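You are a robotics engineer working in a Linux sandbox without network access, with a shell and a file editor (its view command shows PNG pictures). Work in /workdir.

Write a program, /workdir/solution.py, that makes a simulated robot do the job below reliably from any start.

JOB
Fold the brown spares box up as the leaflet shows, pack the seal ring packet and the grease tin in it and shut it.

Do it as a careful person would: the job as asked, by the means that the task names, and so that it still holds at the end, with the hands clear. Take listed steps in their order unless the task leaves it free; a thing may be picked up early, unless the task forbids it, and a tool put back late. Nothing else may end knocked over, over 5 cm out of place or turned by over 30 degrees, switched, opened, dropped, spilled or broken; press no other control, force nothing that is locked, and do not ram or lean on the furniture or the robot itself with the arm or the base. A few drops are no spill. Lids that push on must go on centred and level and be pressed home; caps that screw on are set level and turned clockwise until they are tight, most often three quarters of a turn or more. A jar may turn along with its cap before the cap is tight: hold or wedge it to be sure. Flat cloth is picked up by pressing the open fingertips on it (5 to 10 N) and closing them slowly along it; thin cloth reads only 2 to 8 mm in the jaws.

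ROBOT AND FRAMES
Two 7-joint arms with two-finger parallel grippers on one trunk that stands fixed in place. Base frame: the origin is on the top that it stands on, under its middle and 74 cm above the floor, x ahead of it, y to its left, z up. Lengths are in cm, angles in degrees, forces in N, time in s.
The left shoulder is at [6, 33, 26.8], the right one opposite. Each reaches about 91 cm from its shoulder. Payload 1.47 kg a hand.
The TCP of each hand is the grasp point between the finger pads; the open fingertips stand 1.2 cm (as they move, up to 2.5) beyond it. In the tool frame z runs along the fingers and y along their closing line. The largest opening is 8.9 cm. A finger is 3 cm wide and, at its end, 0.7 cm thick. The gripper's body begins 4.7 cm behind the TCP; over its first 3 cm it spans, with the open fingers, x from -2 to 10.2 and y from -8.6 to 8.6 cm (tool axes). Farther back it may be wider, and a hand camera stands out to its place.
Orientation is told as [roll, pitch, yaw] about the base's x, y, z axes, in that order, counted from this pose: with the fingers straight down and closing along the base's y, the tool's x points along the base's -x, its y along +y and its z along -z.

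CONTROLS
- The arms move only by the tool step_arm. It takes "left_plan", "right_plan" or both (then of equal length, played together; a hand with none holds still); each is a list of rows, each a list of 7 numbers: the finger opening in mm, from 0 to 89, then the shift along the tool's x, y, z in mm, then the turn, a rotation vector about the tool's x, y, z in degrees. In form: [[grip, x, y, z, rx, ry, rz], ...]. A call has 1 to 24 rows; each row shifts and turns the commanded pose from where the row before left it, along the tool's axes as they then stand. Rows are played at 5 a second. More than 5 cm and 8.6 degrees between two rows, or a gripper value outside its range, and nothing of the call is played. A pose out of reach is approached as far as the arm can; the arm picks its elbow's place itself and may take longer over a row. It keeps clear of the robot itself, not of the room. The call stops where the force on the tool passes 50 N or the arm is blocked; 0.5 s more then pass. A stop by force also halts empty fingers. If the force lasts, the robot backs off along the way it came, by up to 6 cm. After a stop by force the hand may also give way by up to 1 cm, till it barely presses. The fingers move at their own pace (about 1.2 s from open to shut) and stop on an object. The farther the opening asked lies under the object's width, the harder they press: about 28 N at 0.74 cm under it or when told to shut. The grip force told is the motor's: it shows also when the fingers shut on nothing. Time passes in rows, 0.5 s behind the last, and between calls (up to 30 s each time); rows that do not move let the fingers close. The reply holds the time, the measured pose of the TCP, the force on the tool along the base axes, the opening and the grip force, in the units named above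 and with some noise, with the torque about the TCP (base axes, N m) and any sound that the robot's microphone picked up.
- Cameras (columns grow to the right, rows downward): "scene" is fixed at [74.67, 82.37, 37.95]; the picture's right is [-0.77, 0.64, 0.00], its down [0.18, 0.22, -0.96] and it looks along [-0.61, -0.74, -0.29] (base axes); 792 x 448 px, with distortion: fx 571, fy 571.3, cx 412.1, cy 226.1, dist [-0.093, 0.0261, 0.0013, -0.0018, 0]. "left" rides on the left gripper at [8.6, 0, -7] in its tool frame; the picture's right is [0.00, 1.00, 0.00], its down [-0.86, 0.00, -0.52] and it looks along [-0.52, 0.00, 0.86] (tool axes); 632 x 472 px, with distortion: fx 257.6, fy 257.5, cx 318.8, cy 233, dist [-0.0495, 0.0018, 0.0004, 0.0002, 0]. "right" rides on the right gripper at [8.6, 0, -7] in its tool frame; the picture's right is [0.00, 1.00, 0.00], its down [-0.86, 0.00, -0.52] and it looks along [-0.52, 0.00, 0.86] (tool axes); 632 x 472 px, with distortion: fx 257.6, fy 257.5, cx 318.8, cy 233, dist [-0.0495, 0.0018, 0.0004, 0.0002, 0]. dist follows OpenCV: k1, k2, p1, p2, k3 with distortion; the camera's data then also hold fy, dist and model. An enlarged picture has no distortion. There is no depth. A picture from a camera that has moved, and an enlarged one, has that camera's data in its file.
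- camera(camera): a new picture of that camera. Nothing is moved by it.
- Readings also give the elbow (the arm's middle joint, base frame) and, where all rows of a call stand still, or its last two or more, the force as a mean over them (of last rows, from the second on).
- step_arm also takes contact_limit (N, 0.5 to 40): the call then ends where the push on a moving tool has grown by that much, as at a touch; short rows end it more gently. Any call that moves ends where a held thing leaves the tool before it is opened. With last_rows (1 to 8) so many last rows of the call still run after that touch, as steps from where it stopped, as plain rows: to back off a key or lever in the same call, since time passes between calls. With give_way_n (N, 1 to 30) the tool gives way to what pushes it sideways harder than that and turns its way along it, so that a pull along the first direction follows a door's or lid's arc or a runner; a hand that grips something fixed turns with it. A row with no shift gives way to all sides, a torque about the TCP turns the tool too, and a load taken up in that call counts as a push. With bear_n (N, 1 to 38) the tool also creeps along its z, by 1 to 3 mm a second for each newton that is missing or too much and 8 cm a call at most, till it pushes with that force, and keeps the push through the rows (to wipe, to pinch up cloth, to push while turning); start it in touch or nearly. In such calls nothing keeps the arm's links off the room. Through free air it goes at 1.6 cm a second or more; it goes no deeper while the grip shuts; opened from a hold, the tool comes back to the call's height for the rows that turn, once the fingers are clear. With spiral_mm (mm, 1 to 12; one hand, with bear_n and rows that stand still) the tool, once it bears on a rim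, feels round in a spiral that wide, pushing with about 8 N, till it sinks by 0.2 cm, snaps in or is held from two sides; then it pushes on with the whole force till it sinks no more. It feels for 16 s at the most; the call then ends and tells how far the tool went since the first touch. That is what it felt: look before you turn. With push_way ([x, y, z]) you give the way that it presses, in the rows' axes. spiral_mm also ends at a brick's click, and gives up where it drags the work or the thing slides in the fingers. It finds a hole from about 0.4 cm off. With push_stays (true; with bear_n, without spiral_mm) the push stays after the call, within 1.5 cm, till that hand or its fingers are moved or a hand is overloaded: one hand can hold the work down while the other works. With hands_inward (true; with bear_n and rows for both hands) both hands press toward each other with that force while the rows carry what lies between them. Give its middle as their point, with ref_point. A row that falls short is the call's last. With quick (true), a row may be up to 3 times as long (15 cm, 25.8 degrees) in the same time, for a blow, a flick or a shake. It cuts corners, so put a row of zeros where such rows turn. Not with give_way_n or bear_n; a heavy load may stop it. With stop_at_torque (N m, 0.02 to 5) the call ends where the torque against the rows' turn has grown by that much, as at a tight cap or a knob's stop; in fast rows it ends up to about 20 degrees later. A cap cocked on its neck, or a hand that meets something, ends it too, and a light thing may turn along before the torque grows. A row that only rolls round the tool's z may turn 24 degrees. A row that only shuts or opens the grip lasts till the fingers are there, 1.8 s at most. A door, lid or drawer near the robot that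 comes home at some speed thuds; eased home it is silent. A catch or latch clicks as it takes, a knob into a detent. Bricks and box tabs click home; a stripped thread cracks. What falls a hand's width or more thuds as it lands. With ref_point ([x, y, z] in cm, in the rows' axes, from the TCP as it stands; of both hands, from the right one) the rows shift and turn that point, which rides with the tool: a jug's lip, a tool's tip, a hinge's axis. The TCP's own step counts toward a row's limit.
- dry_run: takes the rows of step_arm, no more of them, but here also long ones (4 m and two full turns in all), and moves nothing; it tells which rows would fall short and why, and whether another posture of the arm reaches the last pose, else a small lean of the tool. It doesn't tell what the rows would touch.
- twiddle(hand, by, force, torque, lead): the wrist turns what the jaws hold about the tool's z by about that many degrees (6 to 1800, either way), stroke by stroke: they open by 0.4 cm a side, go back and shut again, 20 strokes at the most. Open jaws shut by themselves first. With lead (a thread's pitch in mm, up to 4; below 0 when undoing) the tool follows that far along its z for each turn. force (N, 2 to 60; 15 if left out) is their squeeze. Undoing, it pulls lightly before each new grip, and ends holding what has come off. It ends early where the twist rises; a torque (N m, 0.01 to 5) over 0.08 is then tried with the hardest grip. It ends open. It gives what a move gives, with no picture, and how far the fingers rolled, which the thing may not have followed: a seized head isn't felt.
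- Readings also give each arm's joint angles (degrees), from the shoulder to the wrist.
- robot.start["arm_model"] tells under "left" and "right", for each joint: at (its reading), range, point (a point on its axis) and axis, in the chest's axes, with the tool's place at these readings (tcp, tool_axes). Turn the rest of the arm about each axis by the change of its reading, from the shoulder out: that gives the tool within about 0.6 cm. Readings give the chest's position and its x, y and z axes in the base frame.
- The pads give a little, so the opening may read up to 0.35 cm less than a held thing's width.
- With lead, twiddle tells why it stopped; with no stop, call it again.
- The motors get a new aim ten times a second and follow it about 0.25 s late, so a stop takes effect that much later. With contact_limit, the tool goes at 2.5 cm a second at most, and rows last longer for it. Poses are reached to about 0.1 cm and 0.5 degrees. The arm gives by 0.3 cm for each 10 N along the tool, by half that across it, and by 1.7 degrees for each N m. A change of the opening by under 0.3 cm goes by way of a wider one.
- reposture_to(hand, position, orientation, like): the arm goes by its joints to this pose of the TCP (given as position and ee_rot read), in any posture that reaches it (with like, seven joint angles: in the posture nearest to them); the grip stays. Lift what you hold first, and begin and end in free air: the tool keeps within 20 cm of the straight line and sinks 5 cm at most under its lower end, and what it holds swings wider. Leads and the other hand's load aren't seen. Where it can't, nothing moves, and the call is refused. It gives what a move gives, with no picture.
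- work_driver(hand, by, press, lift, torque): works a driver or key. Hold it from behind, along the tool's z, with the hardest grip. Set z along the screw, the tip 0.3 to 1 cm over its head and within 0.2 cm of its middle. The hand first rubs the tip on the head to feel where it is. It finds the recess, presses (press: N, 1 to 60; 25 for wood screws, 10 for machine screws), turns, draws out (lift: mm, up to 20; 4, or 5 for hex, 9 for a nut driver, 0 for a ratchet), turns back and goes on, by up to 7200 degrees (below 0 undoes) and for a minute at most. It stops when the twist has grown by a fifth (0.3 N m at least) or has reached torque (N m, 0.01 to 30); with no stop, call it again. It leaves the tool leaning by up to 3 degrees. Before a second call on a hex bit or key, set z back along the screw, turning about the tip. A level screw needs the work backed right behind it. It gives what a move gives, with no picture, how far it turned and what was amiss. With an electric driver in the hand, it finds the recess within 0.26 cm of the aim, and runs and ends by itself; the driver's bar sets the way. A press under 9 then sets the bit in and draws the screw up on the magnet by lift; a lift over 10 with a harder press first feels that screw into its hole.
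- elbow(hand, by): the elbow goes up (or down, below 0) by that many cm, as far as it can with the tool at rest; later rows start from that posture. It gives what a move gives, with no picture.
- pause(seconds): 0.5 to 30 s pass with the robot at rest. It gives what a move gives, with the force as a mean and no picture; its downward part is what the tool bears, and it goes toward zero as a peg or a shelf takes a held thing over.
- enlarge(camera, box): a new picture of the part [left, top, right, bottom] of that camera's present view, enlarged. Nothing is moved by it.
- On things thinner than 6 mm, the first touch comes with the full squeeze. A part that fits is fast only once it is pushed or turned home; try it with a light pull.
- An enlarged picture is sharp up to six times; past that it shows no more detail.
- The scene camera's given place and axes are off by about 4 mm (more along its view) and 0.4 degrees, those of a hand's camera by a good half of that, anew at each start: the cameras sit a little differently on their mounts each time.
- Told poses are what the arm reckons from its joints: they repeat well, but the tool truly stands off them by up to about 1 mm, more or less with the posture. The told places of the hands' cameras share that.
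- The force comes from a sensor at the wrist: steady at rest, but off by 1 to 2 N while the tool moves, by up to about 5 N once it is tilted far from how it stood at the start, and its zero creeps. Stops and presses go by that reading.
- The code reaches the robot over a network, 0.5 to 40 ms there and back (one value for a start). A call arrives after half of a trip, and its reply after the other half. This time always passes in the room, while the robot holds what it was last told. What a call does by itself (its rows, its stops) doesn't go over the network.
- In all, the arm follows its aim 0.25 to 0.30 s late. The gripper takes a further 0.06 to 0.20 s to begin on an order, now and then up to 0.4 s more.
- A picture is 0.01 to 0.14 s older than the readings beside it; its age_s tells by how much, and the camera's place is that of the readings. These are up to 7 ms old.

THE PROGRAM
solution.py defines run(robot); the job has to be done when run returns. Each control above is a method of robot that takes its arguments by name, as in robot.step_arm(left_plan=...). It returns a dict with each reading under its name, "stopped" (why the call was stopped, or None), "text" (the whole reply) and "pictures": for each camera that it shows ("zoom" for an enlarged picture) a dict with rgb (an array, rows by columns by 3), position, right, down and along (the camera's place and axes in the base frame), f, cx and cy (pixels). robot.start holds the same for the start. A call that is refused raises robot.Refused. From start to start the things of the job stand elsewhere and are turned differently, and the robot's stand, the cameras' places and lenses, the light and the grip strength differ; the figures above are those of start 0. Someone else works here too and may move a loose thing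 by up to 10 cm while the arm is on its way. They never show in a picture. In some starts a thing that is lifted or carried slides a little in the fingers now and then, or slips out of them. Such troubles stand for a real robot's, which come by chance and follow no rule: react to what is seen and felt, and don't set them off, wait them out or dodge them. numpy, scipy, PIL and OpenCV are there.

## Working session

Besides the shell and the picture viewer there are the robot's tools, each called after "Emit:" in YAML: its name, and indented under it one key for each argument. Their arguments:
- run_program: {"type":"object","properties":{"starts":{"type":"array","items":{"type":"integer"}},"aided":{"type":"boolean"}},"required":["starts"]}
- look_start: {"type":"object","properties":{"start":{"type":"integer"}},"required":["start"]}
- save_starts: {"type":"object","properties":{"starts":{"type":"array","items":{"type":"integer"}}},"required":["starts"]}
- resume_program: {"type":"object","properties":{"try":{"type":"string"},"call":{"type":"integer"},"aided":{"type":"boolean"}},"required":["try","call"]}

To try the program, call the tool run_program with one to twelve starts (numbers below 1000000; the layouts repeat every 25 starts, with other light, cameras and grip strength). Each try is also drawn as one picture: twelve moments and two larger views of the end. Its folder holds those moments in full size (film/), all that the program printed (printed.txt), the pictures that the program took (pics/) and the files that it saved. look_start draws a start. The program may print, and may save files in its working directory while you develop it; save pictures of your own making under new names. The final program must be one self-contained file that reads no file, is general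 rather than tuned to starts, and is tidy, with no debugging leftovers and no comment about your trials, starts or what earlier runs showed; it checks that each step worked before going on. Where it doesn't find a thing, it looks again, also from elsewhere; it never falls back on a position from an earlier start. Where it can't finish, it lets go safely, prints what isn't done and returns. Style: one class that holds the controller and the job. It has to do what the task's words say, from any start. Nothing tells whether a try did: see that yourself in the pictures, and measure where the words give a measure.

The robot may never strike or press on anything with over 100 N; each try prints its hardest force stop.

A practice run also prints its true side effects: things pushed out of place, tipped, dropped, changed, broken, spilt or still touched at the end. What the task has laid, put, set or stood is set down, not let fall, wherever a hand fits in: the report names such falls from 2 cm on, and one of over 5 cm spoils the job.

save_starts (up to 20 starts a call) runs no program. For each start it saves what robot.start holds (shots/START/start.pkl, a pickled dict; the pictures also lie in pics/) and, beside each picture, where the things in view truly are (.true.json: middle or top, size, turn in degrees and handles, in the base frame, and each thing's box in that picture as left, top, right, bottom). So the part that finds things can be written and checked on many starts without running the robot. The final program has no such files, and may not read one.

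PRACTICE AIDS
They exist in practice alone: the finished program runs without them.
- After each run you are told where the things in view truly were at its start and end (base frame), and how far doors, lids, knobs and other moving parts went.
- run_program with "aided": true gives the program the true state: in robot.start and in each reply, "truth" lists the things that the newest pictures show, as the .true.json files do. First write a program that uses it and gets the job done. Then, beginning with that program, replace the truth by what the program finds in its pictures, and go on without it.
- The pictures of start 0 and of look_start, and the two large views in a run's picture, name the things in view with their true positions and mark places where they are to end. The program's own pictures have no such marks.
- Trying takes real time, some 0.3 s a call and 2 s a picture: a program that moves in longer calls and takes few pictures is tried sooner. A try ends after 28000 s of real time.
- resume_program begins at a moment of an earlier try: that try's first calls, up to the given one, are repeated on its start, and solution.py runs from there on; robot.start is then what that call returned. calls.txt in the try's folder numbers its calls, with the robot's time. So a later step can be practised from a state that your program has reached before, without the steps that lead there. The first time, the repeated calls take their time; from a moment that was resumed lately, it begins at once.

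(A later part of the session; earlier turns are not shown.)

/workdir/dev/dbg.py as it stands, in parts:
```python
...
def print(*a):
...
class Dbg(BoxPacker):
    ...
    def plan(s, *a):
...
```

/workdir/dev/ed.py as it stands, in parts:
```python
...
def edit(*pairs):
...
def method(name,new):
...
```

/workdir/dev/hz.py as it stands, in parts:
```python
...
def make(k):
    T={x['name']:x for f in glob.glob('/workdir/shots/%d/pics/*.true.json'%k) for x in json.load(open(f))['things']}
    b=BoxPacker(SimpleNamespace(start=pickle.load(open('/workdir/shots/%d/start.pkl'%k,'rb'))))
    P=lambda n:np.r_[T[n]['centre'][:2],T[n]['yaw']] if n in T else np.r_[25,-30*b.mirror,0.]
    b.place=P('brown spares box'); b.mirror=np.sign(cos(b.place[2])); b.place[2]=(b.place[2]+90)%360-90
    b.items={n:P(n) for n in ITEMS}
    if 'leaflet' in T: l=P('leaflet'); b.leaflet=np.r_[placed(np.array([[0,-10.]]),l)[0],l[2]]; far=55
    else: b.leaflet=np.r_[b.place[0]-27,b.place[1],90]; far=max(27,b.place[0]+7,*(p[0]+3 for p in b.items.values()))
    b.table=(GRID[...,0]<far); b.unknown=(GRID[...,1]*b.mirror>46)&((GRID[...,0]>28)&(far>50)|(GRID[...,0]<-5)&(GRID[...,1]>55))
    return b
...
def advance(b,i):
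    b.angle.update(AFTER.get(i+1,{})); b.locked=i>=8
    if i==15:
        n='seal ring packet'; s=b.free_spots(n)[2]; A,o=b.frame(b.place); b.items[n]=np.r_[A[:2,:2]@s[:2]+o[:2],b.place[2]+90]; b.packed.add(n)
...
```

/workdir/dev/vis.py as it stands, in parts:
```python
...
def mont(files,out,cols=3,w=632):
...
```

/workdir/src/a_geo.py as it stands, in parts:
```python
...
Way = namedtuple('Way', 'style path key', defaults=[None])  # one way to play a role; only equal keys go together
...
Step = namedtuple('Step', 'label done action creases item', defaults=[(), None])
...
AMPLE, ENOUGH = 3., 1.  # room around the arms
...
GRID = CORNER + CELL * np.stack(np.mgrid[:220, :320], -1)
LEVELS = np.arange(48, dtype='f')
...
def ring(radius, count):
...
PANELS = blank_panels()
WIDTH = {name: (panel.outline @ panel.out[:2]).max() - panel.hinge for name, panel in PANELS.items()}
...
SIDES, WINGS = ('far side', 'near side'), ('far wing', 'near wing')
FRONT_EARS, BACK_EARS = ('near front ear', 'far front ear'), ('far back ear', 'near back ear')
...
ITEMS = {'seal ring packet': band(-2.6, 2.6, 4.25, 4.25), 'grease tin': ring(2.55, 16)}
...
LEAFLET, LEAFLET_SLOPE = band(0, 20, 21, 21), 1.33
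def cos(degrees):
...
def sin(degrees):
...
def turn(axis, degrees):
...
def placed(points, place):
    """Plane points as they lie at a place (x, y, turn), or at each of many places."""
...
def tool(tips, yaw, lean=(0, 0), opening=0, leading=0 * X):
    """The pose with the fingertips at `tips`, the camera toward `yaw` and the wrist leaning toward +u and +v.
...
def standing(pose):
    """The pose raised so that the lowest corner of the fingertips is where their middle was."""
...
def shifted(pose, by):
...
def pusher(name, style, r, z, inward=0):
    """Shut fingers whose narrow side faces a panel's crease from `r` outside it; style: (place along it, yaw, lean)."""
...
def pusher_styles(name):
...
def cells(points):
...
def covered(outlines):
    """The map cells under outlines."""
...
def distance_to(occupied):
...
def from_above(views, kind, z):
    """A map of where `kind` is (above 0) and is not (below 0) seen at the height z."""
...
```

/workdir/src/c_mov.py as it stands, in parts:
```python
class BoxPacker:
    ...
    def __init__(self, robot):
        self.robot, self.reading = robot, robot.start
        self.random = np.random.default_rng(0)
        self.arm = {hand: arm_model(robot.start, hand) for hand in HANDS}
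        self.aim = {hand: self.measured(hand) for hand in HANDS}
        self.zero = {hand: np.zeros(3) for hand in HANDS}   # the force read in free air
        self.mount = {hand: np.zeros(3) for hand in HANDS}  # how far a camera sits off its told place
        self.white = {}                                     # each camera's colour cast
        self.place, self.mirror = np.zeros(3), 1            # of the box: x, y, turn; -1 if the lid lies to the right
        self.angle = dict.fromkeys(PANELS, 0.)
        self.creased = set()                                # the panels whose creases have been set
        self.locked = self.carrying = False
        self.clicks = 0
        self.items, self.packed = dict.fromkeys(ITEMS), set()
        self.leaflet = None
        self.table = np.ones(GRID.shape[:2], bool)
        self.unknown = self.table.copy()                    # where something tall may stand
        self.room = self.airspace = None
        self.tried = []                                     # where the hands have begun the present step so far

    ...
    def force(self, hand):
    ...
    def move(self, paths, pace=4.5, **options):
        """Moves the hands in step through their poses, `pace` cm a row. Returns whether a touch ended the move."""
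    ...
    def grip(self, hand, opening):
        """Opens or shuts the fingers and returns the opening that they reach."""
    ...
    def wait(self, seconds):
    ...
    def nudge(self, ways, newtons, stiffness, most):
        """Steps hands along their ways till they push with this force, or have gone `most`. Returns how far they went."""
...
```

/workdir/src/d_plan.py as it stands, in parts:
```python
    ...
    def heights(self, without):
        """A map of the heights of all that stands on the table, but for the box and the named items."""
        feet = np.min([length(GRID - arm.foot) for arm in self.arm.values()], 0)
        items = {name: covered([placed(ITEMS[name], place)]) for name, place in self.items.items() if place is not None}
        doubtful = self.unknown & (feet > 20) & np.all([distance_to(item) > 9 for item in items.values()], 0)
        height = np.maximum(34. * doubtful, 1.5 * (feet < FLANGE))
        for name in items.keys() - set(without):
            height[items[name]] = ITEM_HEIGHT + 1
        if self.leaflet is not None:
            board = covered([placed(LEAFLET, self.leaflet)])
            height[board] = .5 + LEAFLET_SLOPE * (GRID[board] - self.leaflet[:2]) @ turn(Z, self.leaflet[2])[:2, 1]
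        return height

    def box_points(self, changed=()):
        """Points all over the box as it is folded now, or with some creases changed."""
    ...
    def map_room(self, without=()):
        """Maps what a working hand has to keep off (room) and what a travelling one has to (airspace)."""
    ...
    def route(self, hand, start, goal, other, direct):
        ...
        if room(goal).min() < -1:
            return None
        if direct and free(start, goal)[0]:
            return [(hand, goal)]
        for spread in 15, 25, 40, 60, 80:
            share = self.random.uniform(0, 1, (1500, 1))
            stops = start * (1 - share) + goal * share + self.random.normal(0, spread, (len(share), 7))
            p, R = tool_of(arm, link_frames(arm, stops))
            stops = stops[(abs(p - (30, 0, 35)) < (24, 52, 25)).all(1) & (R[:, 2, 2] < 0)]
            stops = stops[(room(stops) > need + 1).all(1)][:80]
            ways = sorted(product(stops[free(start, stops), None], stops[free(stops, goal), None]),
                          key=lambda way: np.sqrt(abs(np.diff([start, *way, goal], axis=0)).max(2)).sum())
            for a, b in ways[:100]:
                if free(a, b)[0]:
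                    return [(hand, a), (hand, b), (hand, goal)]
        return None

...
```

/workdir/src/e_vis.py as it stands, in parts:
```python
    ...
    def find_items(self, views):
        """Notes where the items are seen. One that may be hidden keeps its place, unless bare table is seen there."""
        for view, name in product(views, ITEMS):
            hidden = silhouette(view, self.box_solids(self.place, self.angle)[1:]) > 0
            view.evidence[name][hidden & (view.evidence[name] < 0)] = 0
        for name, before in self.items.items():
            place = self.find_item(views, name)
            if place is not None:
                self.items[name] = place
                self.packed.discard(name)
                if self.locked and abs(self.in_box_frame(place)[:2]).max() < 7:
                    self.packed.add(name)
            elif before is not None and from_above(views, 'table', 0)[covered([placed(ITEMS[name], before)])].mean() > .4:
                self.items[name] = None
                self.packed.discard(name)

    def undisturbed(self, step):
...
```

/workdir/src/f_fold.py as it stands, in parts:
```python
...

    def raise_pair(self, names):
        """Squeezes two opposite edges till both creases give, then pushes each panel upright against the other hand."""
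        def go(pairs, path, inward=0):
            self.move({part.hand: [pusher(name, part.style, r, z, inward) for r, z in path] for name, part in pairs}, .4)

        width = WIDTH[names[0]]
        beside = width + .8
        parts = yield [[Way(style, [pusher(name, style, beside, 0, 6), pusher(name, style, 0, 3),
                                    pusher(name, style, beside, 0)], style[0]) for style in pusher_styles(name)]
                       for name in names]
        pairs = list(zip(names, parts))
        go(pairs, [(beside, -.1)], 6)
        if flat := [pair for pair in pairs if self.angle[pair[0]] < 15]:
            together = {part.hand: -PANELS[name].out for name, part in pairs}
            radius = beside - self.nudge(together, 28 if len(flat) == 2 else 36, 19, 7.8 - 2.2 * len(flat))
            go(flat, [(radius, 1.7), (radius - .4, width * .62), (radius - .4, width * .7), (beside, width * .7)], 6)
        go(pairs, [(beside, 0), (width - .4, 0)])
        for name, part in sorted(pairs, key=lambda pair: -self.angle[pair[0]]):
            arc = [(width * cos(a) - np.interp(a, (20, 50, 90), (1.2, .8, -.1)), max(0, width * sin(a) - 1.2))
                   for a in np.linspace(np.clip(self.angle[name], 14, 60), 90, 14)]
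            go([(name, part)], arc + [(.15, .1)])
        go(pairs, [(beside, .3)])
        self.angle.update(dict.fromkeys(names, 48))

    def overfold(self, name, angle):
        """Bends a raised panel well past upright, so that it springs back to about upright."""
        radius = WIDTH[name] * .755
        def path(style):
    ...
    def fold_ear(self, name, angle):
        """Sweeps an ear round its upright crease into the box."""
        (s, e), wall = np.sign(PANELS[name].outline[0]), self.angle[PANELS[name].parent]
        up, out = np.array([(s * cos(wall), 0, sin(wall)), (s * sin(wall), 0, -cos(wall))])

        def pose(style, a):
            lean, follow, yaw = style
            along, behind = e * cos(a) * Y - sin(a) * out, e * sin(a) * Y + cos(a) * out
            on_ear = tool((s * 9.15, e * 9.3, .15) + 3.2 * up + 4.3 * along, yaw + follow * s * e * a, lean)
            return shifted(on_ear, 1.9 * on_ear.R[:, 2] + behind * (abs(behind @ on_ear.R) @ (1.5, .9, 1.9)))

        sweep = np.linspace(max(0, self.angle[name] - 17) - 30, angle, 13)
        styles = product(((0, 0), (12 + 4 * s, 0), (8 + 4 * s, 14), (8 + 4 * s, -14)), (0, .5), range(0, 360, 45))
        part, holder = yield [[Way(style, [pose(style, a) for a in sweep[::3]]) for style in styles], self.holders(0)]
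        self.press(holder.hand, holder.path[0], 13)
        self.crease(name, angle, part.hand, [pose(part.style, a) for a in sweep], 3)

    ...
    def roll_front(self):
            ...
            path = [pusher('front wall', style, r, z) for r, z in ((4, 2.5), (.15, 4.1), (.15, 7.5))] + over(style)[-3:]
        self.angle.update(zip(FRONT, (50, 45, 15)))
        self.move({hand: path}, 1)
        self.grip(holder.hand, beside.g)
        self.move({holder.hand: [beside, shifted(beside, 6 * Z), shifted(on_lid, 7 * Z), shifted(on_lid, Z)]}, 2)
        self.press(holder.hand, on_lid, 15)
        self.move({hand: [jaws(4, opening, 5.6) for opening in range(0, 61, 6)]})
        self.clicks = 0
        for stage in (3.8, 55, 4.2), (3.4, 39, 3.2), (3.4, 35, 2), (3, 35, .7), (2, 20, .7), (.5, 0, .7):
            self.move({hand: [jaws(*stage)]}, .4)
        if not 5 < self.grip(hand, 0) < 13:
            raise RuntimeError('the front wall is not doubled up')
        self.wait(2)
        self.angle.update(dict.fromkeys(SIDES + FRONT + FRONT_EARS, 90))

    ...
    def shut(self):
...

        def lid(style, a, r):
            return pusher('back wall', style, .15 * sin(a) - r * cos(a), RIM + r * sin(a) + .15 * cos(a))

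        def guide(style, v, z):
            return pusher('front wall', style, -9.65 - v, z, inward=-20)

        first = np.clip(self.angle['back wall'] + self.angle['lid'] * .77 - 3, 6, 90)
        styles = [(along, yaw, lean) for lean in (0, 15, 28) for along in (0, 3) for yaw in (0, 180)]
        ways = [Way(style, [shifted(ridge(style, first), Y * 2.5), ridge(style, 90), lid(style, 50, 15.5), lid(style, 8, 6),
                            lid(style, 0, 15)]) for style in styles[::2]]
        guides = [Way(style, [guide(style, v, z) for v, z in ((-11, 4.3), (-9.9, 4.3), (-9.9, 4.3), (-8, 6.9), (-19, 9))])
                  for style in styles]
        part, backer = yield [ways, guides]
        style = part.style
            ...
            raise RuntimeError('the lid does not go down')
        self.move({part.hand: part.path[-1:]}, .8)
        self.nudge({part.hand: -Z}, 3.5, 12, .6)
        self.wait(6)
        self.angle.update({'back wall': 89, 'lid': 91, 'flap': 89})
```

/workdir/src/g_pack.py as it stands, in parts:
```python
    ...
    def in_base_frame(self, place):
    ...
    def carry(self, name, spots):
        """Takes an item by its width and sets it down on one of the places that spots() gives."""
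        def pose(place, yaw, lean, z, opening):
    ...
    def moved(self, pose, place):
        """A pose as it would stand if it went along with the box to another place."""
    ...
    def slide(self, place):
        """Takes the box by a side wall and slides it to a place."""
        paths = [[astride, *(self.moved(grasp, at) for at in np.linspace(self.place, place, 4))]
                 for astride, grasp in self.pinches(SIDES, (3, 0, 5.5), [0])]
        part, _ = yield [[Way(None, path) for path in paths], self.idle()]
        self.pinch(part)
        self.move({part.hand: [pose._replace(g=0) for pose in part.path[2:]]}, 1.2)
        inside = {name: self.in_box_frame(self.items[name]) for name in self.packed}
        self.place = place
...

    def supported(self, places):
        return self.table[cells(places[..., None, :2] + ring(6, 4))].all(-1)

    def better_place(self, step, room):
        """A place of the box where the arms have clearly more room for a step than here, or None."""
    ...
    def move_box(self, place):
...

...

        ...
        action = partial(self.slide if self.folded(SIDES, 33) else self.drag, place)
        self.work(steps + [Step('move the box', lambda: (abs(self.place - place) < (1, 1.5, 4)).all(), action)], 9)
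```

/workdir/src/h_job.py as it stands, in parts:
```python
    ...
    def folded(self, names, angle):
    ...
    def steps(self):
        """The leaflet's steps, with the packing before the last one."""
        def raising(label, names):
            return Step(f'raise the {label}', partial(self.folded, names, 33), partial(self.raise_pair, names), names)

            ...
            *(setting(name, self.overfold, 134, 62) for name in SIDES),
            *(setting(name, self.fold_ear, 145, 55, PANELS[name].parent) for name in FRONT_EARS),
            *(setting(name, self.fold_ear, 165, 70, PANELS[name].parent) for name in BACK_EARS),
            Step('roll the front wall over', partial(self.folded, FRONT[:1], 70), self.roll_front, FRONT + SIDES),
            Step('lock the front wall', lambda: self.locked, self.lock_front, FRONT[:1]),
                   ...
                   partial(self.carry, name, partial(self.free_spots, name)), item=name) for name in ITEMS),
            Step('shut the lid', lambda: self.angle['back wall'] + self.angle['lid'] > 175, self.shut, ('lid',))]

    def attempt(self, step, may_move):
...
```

```bash
cd /workdir; bash dev/s 059_start20 "SHUT" 1 17 | cut -c1-100 | awk 'NR>3' | sed 's/ \[[^[]*$//' | tr '\n' ';'; echo; echo; for s in 6 10 16; do bash dev/s 059_start$s "SHUT" 1 50 | cut -c1-100 | grep -E "room|=" | grep -v '#' | sed -E '2,$s/ \[[^[]*$//' | tr '\n' ';'; echo; echo; done; dev/pc 059_start20 2 500 805 806
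```

```text
780 l[-0.8 5. 11.] FL=88;781 l[-0.1 5.3 10.5];782 l[-0.1 3.7 -0.4] r[-0.1 -3.2 0.1];783 l[-0.2 4.9 -0.3] r[-0.1 -3.4 0.2];784 l[-0.2 5.3 -0.5] r[-0.1 -3.8 0.3];785 l[-0.5 5.6 -0.1] r[0.1 -4.5 0.4];786 l[-0.2 5.9 -0.2] r[0. -4.8 0.5];787 l[0.1 7.3 0.1] r[-0. -6.2 0.8];788 l[-0.7 12.1 1.1] r[-0.3 -10.4 1.8] FL=85;789 l[-0.1 7.9 0.4] r[-0.1 -9.6 1.7];790 l[-0.6 14.5 2.3] r[-0. -11.9 2.] FL=81;791 l[-0. 8. 1.] r[0. -9.9 1.7];792 l[-0.4 15.7 4.2] r[0.3 -11.9 2.1] FL=76;793 l[-0.2 8.1 1.7] r[-0.3 -9.8 1.6];

  room 2.8 [(l, (3, 0, 15)), (r, (0, 0, 28))];546 l[0. 2.5 3.5] FL=89;547 l[0. 2.6 3.6] FL=92;553 l[0.2 9. 0.2] r[-0.2 -8.1 1.4] FL=89;557 l[0.2 7.1 0.6] r[-0.4 -8.6 1.5] FL=83;564 l[-0.1 12.2 4.5] r[-0.7 -9.7 1.6] L=4;566 l[0.1 -0.9 1.8] BW=90 L=66 FL=73;567 l[-0.9 2.6 5.8] r[-0.4 -1.8 -0.3] L=64 FL=90;568 l[-1.2 2.2 6.9] r[0.3 -2.3 -1.8] L=77 FL=112;569 l[0.8 -0.6 2.1] r[0.1 -0.1 0.1] L=80 FL=96;570 l[-0.4 -0.1 3.5] L=88 FL=92;

  room 2.3 [(l, (0, 0, 28)), (r, (0, 0, 0))];571 l[0.8 6.1 8.4] FL=90;576 l[0.1 10.9 1.8] r[0.3 -9.2 1.3] FL=88;577 l[-0. 7.8 1.4] r[-0.1 -8.7 1.3] FL=85;581 l[-0.2 12.2 4.4] r[0. -9.7 1.7] L=0;583 l[0.5 12.6 5.5] r[-0.1 -9.9 1.7] L=4;584 l[-0.1 7.5 3.2] r[-0.1 -9.3 1.4] FL=83;587 l[0.9 0.4 1.6] BW=90 L=68 FL=76;588 l[-0.7 2.1 5.6] r[-0.2 -1. -0.4] FL=98;589 l[-1.1 3.5 8.8] r[0.1 -2.3 -0.2] L=78 FL=116;590 l[1.1 0.6 2.2] r[-0. 0.1 -0.2] L=82 FL=96;591 l[-0.3 0.1 2.7] L=89 FL=91;

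  room 2.7 [(r, (3, 0, 28)), (l, (3, 0, 15))];623 r[0.2 9.7 15.1] FL=85;626 l[0.1 -2.8 -0.1] r[-0.1 3. -0.3] FL=88;631 l[0.3 -8.4 1.1] r[-0.3 6.8 0.6] FL=85;635 l[0.1 -11.2 1.6] r[0.2 13.4 4.] L=0;637 l[0.2 -10.8 1.6] r[-0.3 13. 5.5] L=5;638 l[0.5 -9.2 1.2] r[-0.1 6.6 3.] FL=83;639 r[-0.2 0.2 1.2] BW=90 L=68 FL=76;640 l[1.1 -1.4 0.] r[-0.8 2.8 4.1] L=66 FL=97;641 l[0.4 -2.7 -0.2] r[-1.9 2.2 8.] L=78 FL=114;642 l[0.4 -0. 0.] r[0.2 -0. 2.3] L=82 FL=95;643 r[0.3 0.1 2.7] L=89 FL=91;
```

View /tmp/a.png

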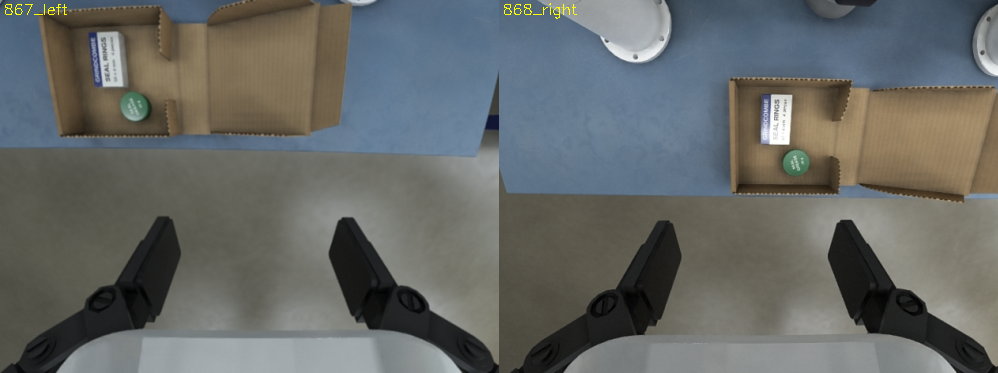

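```bash
cd /workdir; dev/c 059 18 0 | cut -c1-420; bash dev/l 059_start18 | grep -E "STOP|table" | sed 's/step_arm stopped in//; s/the force on the tool//; s/; the commanded.* l\[/ l[/; s/(the read.* l\[/ l[/' | cut -c1-150 | head -9; bash dev/l 059_start16 | grep -E "table|->" | cut -c1-120
```

```text
== 18 #17 @15,-12,183 
raise sides: #54 @7,-13,190 fS=32/28 nS=48/6 
raise sides: room 0.5 -> -0.7 11s r-0.7 #79 fS=54/58 nS=51/36 
far side: room 0.5 -> [21.5 12. 174.] 2.8 1s 
set packet aside: r0.5 SHORT 92 [ (row 7: the arm would meet the other arm; short by 0.9 cm and 0.0 degrees)] !an arm fell short. #100 g[-0.5 0.3] 
set packet aside: r-0.1 BLOCK114 The seal ring packet touched something on its way down. #123 s[-1.4 0.4] g[-0.4 0.3] 
set tin aside: #145 
move box: #165 @20,12,175 err[-0.5 0. 0.3] nS=51/31 
move box: #183 
move box: #201 err[-0.5 -0. 0.5] 
move box: #219 err[-0.6 -0.1 0.5] 
move box: #241 
move box: #265 
move box: #287 
move box: #305 
move box: #323 err[-0.5 -0. 0.4] !could not move the box. #329 err[-0.5 -0.1 0.6] 
far side: FORCE332 FORCE333 FORCE339 #369 err[-0.5 -0.2 0.7] fS=76/79 
near side: #400 @21,11,175 nS=58/57 
near side: #427 nS=78/77 
near front ear: room -9.0 -> [26. 9. 162.] -9.0 19s 
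set packet aside: disturbed 436 [-0.1 -0.1 -0.2] [0.3 -0.1 0.5] #442 END t742 real 786 cpu 82
table [-7. -80.] [57. 47.] leaflet [34.5 -7. 258.] [array([2. , 15.1, 76.]), array([14. , 15.6, 1.])]
   STOP 114  row 2 (left hand): the arm was blocked (forearm on something outside) l[0. 0.6 -0.1]z6.5 r[0.6 0.1 -0.3]z33.8
   STOP 332 reposture_to stopped (left hand):  passed its limit at 60 N  l[-0.9 1.3 1.6]z27.9 r[0.1 0.5 -0.2]z30.1
   STOP 333 reposture_to stopped (left hand):  passed its limit at 63 N  l[0.2 -0.1 1.9]z28.4 r[0.1 0.6 -0.2]z30.1
   STOP 339 reposture_to stopped (left hand):  passed its limit at 50 N  l[0.7 1.4 3.2]z28.5 r[0.2 0.4 -0.2]z10.0
table [-6.5 -80.] [59.5 46.5] leaflet [40.5 -10. 270.] [array([7.6, 17.1, 114.]), array([33.4, 19.6, 6.])]
  room 0.8 -> [26. 6. 174.] 0.4 18s
```

```bash
cd /workdir; grep -E '^ *(114|332|339)\b' runs/059_start18/calls.txt; ls runs/059_start18/film | tr '\n' ' '; python3 - <<'EOF'
import sys; sys.path.insert(0,'dev')
from vis import mont
import cv2,glob
f=sorted(glob.glob('runs/059_start18/film/*'))
mont([cv2.imread(f[i]) for i in (0,5)],'/tmp/a.png',2,700)
EOF
bash dev/l 059_start18 | grep -A3 "#329" | cut -c1-120
```

```text
114 215.3 s step_arm
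332 539.2 s reposture_to
339 550.0 s reposture_to
00_0s.png 01_22s.png 02_62s.png 03_94s.png 04_134s.png 05_171s.png 06_242s.png 07_309s.png 08_387s.png 09_479s.png 10_665s.png 11_742s.png   #329 t529 [19.4 12. 175.5] err [-0.5 -0.1 0.6] 
FOLD THE FAR SIDE
   STOP 332 reposture_to stopped (left hand): the force on the tool passed its limit at 60 N (the readings are from afte
   STOP 333 reposture_to stopped (left hand): the force on the tool passed its limit at 63 N (the readings are from afte
```

View /tmp/a.png

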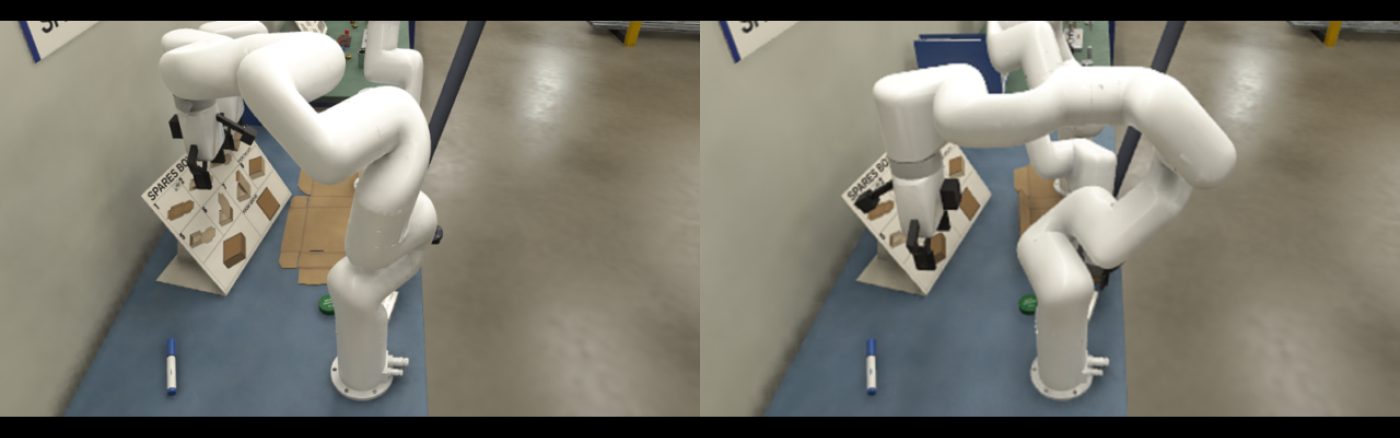

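```bash
cd /workdir; cat > /tmp/e.py <<'EOF'
exec(open('dev/ed.py').read())
method('raise_pair', '''    def raise_pair(self, names):
        """Squeezes two opposite edges till both creases give, then pushes each panel upright against the other hand."""
        def go(pairs, *path):
            self.move({part.hand: [pusher(name, part.style, *spot) for spot in path] for name, part in pairs}, .4)

        width, flat = WIDTH[names[0]], [name for name in names if self.angle[name] < 15]
        beside, wide = (width * cos(min(map(self.angle.get, names))) + 1, -.1, 6), (width + 2.8, 0, 10)
        stages = beside, *[wide] * bool(flat), (width - .4, 0), (0, 3), (width - .4, .3)
        pairs = list(zip(names, (yield [[Way(style, [pusher(name, style, *spot) for spot in stages], style[0])
                                         for style in pusher_styles(name)] for name in names])))
        go(pairs, beside)
        if flat:
            together = {part.hand: -PANELS[name].out for name, part in pairs}
            radius = beside[0] - self.nudge(together, 28 if len(flat) == 2 else 36, 19, 8 - 2.2 * len(flat))
            go([pair for pair in pairs if pair[0] in flat], (radius, 1, 4), (radius - .2, width * .46))
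            self.wait(2)
            go(pairs, (wide[0], width * .46, wide[2]), wide, (width - .4, 0))
        for name, part in sorted(pairs, key=lambda pair: -self.angle[pair[0]]):
            arc = [(width * cos(a) - np.interp(a, (20, 50, 90), (1.2, .8, -.1)), max(0, width * sin(a) - 1.2))
                   for a in np.linspace(np.clip(self.angle[name], 14, 60), 90, 14)]
            go([(name, part)], *arc, (.15, .1))
        self.wait(5)
        go(pairs, stages[-1])
        self.angle.update({name: 78 if name in self.creased else 50 for name in names})
        self.squared = self.creased.issuperset(FRONT_EARS + BACK_EARS)
''')
edit("self.locked = self.carrying = False", "self.squared = self.locked = self.carrying = False")
edit("""            Step('roll the front wall over',""", """            Step('square the sides', lambda: self.squared, partial(self.raise_pair, SIDES), SIDES),
            Step('roll the front wall over',""")
edit("self.fold_ear, 145, 55,", "self.fold_ear, 145, 73,")
edit("self.fold_ear, 165, 70,", "self.fold_ear, 165, 80,")
edit("""            return shifted(on_ear, 1.9 * on_ear.R[:, 2] + behind * (abs(behind @ on_ear.R) @ (1.5, .9, 1.9)))
""", """            beside = shifted(on_ear, 1.9 * on_ear.R[:, 2] + behind * (abs(behind @ on_ear.R) @ (1.5, .9, 1.9)))
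            return shifted(beside, Z * max(0, standing(tool(Z * .7, yaw, lean)).p[2] - beside.p[2]))
""")
edit("((0, 0), (12 + 4 * s, 0), (8 + 4 * s, 14), (8 + 4 * s, -14))", "((0, 0), (12 + 4 * s, 0), (8 + 4 * s, 12 * e))")
edit("""            self.move({hand: [jaws(*stage)]}, .4)
""", """            self.move({hand: [jaws(*stage)]}, .4)
            if self.force(hand)[2] > 20:
                raise RuntimeError('an ear is in the way')
""")
edit("(3.8, 55, 4.2), (3.4, 39, 3.2), (3.4, 35, 2),", "(3.8, 55, 4.2), (3.6, 47, 3.7), (3.4, 39, 3.2), (3.4, 35, 2),")
edit("""        styles = [(along, yaw, lean) for lean in (0, 15, 28) for along in (0, 3) for yaw in (0, 180)]
""", """        styles = [(along, 0, lean) for lean in (0, 12, 28) for along in (0, 3)]
""")
edit("lid(style, 0, 15)]) for style in styles[::2]]", "lid(style, 0, 15)]) for style in styles[:4]]")
edit("""        self.move({part.hand: part.path[-1:]}, .8)
        self.nudge({part.hand: -Z}, 3.5, 12, .6)
""", """        self.move({part.hand: [lid(style, 10, 6), lid(style, 7, 15), part.path[-1]]}, .6)
        self.nudge({part.hand: -Z}, 4, 12, .6)
""")
edit("self.shut, ('lid',))]", "self.shut,\n                 ('lid', 'flap'))]")
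edit("""            elif before is not None and from_above(views, 'table', 0)[covered([placed(ITEMS[name], before)])].mean() > .4:
                self.items[name] = None
                self.packed.discard(name)
""", """            elif before is not None and name not in self.packed:
                if from_above(views, 'table', 0)[covered([placed(ITEMS[name], before)])].mean() > .4:
                    self.items[name] = None
""")
edit("""        paths = [[astride, *(self.moved(grasp, at) for at in np.linspace(self.place, place, 4))]
""", """        paths = [[astride, *(self.moved(grasp, at) for at in np.linspace(self.place, place, 4)), self.moved(astride, place)]
""")
edit("""        self.move({part.hand: [pose._replace(g=0) for pose in part.path[2:]]}, 1.2)
""", """        self.move({part.hand: [pose._replace(g=0) for pose in part.path[2:-1]]}, 1.2)
        self.grip(part.hand, part.path[-1].g)
        self.move({part.hand: part.path[-1:]}, .6)
""")
edit("""        return self.table[cells(places[..., None, :2] + ring(6, 4))].all(-1)
""", """        \"\"\"Whether the box would stand firmly on the table at these places, and far enough out to be seen whole.\"\"\"
        in_sight = (places[..., 0] > 16) | (not self.folded(SIDES, 33))
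        return in_sight & self.table[cells(places[..., None, :2] + ring(6, 4))].all(-1)
""")
for f in ('src/g_pack.py','src/h_job.py'):
    s=open(f).read().replace('supported(','well_placed('); open(f,'w').write(s)
edit("fits = self.well_placed(places + X) &", "fits = self.well_placed(places + X) & self.well_placed(places - X) &")
edit("(1, 1.5, 4)).all(), action)], 9)", "(1.2, 1.5, 4)).all(), action)], 9)")
edit("(abs(p - (30, 0, 35)) < (24, 52, 25))", "(abs(p - (26, 0, 35)) < (20, 52, 25))")
edit("""            height[board] = .5 + LEAFLET_SLOPE * (GRID[board] - self.leaflet[:2]) @ turn(Z, self.leaflet[2])[:2, 1]
""", """            height[board] = .5 + LEAFLET_SLOPE * (GRID[board] - self.leaflet[:2]) @ turn(Z, self.leaflet[2])[:2, 1]
            if sin(self.leaflet[2]) < 0:  # the leaflet stands ahead of the robot, so a wall may be behind it
                height[GRID[..., 0] > GRID[self.table][:, 0].max() - 2] = len(LEVELS)
""")
EOF
python3 /tmp/e.py; bash dev/mk; sed -i "s/^AFTER=.*/AFTER={1:dict.fromkeys(SIDES,50),3:dict.fromkeys(SIDES,77),7:{**dict.fromkeys(FRONT_EARS+BACK_EARS,88),**dict.fromkeys(SIDES,72)},8:dict.fromkeys(SIDES,78),9:dict.fromkeys(SIDES+FRONT,90),13:dict.fromkeys(WINGS,48),15:dict.fromkeys(WINGS,92),16:{'flap':77}}/; s/b.locked=i>=8/b.locked=i>=9/; s/if i==15:/if i==16:/; s/far=55/far=b.leaflet[0]+21/" dev/hz.py; sed -i 's/(far>50)/(far>45)/' dev/hz.py; cat > dev/flow.py <<'EOF'
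import sys; sys.path.insert(0,'/workdir/dev')
from hz import *
for k in map(int,sys.argv[1:]):
    b=make(k); out=['%d@%.0f,%.0f,%.0f:'%(k,*b.place)]; t=time.time()
    for i,s in enumerate(b.steps()):
        if i!=11:
            b.map_room([s.item]); r=b.plan(next(s.action()))[0]; ok=b.well_placed(b.place)
            if s.creases and (r<ENOUGH or not ok):
                p=b.better_place(s,r if ok else -9)
                if p is not None:
                    swept=covered([placed(b.box_points()*(b.mirror,1,1),at) for at in np.linspace(b.place,p,5)]); b.bare=b.table&~b.unknown
                    for n in ITEMS:
                        if n not in b.packed and distance_to(swept)[cells(placed(ITEMS[n],b.items[n]))].min()<2:
                            b.map_room([n]); pr,parts=b.plan(next(b.carry(n,partial(b.parking,n,swept)))); out.append('<%s%.1f>'%(n[0],pr))
                            if parts: b.items[n]=b.in_base_frame(parts[0].style)
                    b.map_room(); out.append('[%.0f,%.0f,%.0f;%.1f]'%(*p,b.plan(next((b.slide if i else b.drag)(p)))[0])); b.place=p; b.map_room([s.item]); r=b.plan(next(s.action()))[0]
            out.append('RSsEeBbQFLK_WGgfpth'[i]+('%.1f'%r if r<1.5 else ''))
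        advance(b,i)
    print(*out,'%.0fs'%(time.time()-t),flush=True)
EOF
(timeout 570 python3 dev/flow.py 0 1 2 3 4 5 6 7 8 9 10 11 12 > /tmp/f1 2>&1 &  timeout 570 python3 dev/flow.py 13 14 15 16 17 18 19 20 21 22 23 24 > /tmp/f2 2>&1; wait); cat /tmp/f1 /tmp/f2 | cut -c1-260
```

```text
0@18,14,12: R S s <s2.3> <g1.1> [18,-6,-18;2.8] E e B b Q <g2.0> [18,-12,12;2.8] F L K W G g [18,-6,-12;2.8] f p t h1.5 34s
1@19,12,-19: R S s <s2.8> <g-0.5> [18,-6,-18;2.8] E e B b Q <g2.8> [18,-12,12;2.8] F L K W G g [18,-6,-12;2.8] f p t h1.5 31s
2@18,0,-6: R S s E e B b Q <s2.8> <g0.2> [23,-9,24;2.8] F L K W [23,-6,0;2.8] G g f p t h 27s
3@17,13,-10: R S s <s2.1> <g-9.0> [18,-6,-18;2.8] E e B b Q <g-9.0> [18,-6,-12;2.8] F1.4 L K1.3 W G g f p t-9.0 h 31s
4@19,9,-2: R S s <s2.8> [24,0,-12;2.8] E e B b Q F1.3 L K [24,-6,0;2.8] W G g f p t h 28s
5@16,-2,185: <s0.2> <g2.8> [20,9,180;1.1] R S s [26,9,156;2.8] E e B <s2.8> <g2.8> [24,21,174;2.8] b Q F [24,9,162;2.8] L K W1.0 G g [20,9,186;2.8] f1.5 p t h1.0 53s
6@23,6,38: R S s E e B b1.1 Q [23,6,-12;2.8] F0.6 L K [23,-6,-18;2.8] W G [22,-6,0;2.8] g f p t [23,-6,-18;2.8] h 25s
7@13,16,2: R <s1.0> <g2.2> [18,-6,-12;2.8] S s E e B b Q [18,-12,12;2.8] F L K W G1.4 g1.4 [18,-6,-6;2.8] f1.4 p-1.1 t [18,0,-12;2.8] h1.4 36s
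8@17,16,7: R S s [18,18,-24;2.8] E1.3 e B <s0.4> <g2.8> [18,-6,-12;2.8] b Q F L K W G g f p t [18,0,-12;2.8] h 39s
9@21,-12,186: <s2.8> <g2.8> [16,6,198;2.1] R [18,6,192;2.8] S s E e B b Q1.3 F1.4 L K [18,12,168;2.8] W G g [20,9,180;2.8] f p t [24,6,186;2.4] h 37s
10@24,8,1: R S s E1.5 e B b1.0 Q F L K [23,-6,0;2.8] W G g f p t0.1 [23,-6,-18;2.8] h 18s
11@17,-8,183: R-9.0 S1.2 s <s-9.0> <g1.4> [24,21,156;2.0] E-0.1 e B <s-9.0> [24,21,168;2.8] b Q0.8 F L K [23,9,156;2.0] W1.5 [24,12,156;2.4] G g1.2 [22,9,180;2.8] f p t [23,12,180;1.5] h0.7 87s
12@17,12,12: R S s <s2.8> [20,-3,-12;2.8] E e B b Q F0.8 L K [20,-6,-6;2.8] W G g f p t h 31s
13@16,-7,173: <s-1.0> <g2.8> [26,21,168;-1.2] R S s [26,9,156;2.0] E e B1.3 [24,21,162;1.0] b Q F L K [23,12,162;2.8] W G g1.3 [22,9,180;2.8] f p0.1 t [22,9,180;2.8] h1.2 71s
14@20,12,-8: R S s <s1.4> <g1.7> [18,-6,-24;2.8] E e B b Q1.4 <g2.4> [18,-12,12;2.8] F L K W G [18,-6,-6;2.8] g f p t1.3 [18,0,-12;2.8] h1.4 39s
15@11,-16,2: R [18,-6,-12;2.8] S s E e B b1.3 Q F L K W G g f p0.5 t [18,0,-12;2.8] h0.1 24s
16@20,-8,175: R1.5 S s <g2.8> [26,6,174;2.4] E e B b <g2.8> [24,9,156;2.4] Q F L [24,6,180;2.8] K [26,9,168;2.8] W G g [24,9,174;2.8] f1.1 p t h 56s
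17@17,-10,180: <g2.3> [23,12,174;-0.5] R S s [26,9,162;2.8] E1.3 e [24,9,156;2.8] B <g2.8> [24,18,168;2.8] b Q F1.3 [23,9,174;2.8] L K [23,12,162;2.8] W G g1.3 [24,9,174;2.8] f p t h1.1 63s
18@15,-12,183: R0.7 <g-9.0> [24,15,162;0.9] S s <g-9.0> [26,9,162;0.6] E <g-9.0> [23,12,168;2.8] e B <g-9.0> [26,18,156;2.8] b0.9 <g-9.0> [24,27,174;2.4] Q0.7 F L K <g1.5> [18,12,168;2.8] W G g [22,12,180;2.8] f p1.1 t-0.2 h1.2 94s
19@19,17,-4: R S s [18,18,-24;2.8] E1.2 e B <s0.9> <g2.6> [18,-6,-12;2.8] b Q F L K W G g f p t [18,0,-12;2.8] h 40s
20@19,-10,-2: R S s [22,-6,-24;2.8] E e B b Q [22,-6,0;2.8] F L K W G g f p t [22,-6,-18;2.8] h 24s
21@17,15,19: R S1.3 s <s0.2> <g2.8> [18,-6,-18;2.8] E e B b1.2 Q [22,-6,0;2.8] F1.4 L K W G g f p0.5 t [20,-6,-12;2.8] h 31s
22@19,12,-4: R S s <s2.8> <g1.2> [24,3,-6;2.8] E e B b Q F L K [24,-6,0;2.8] W G g f p t h 22s
23@24,10,1: R S s <s-9.0> <g2.1> [20,-6,-6;2.8] E1.0 e B b Q <s-9.0> [23,-6,-6;2.8] F1.4 L K W G g f p-9.0 t h 35s
24@8,17,180: R0.6 S0.5 s1.2 E-9.0 e-9.0 B-0.1 b-9.0 Q1.4 F-9.0 L-9.0 K-9.0 W0.3 G-0.6 g1.4 f-2.1 p-9.0 t-9.0 h-9.0 17s
```

```bash
cd /workdir && wc -l src/* && bash dev/mk && python3 -c "import ast;ast.parse(open('solution.py').read())" && ls runs | tail -20
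```

```text
  289 src/a_geo.py
   91 src/b_arm.py
  151 src/c_mov.py
  157 src/d_plan.py
  167 src/e_vis.py
  249 src/f_fold.py
  160 src/g_pack.py
   89 src/h_job.py
 1353 total
054_start10
055_start10
056_start10
057_start0
057_start10
057_start14
057_start16
057_start18
057_start2
057_start20
057_start6
058_start10
059_start0
059_start10
059_start14
059_start16
059_start18
059_start2
059_start20
059_start6
```

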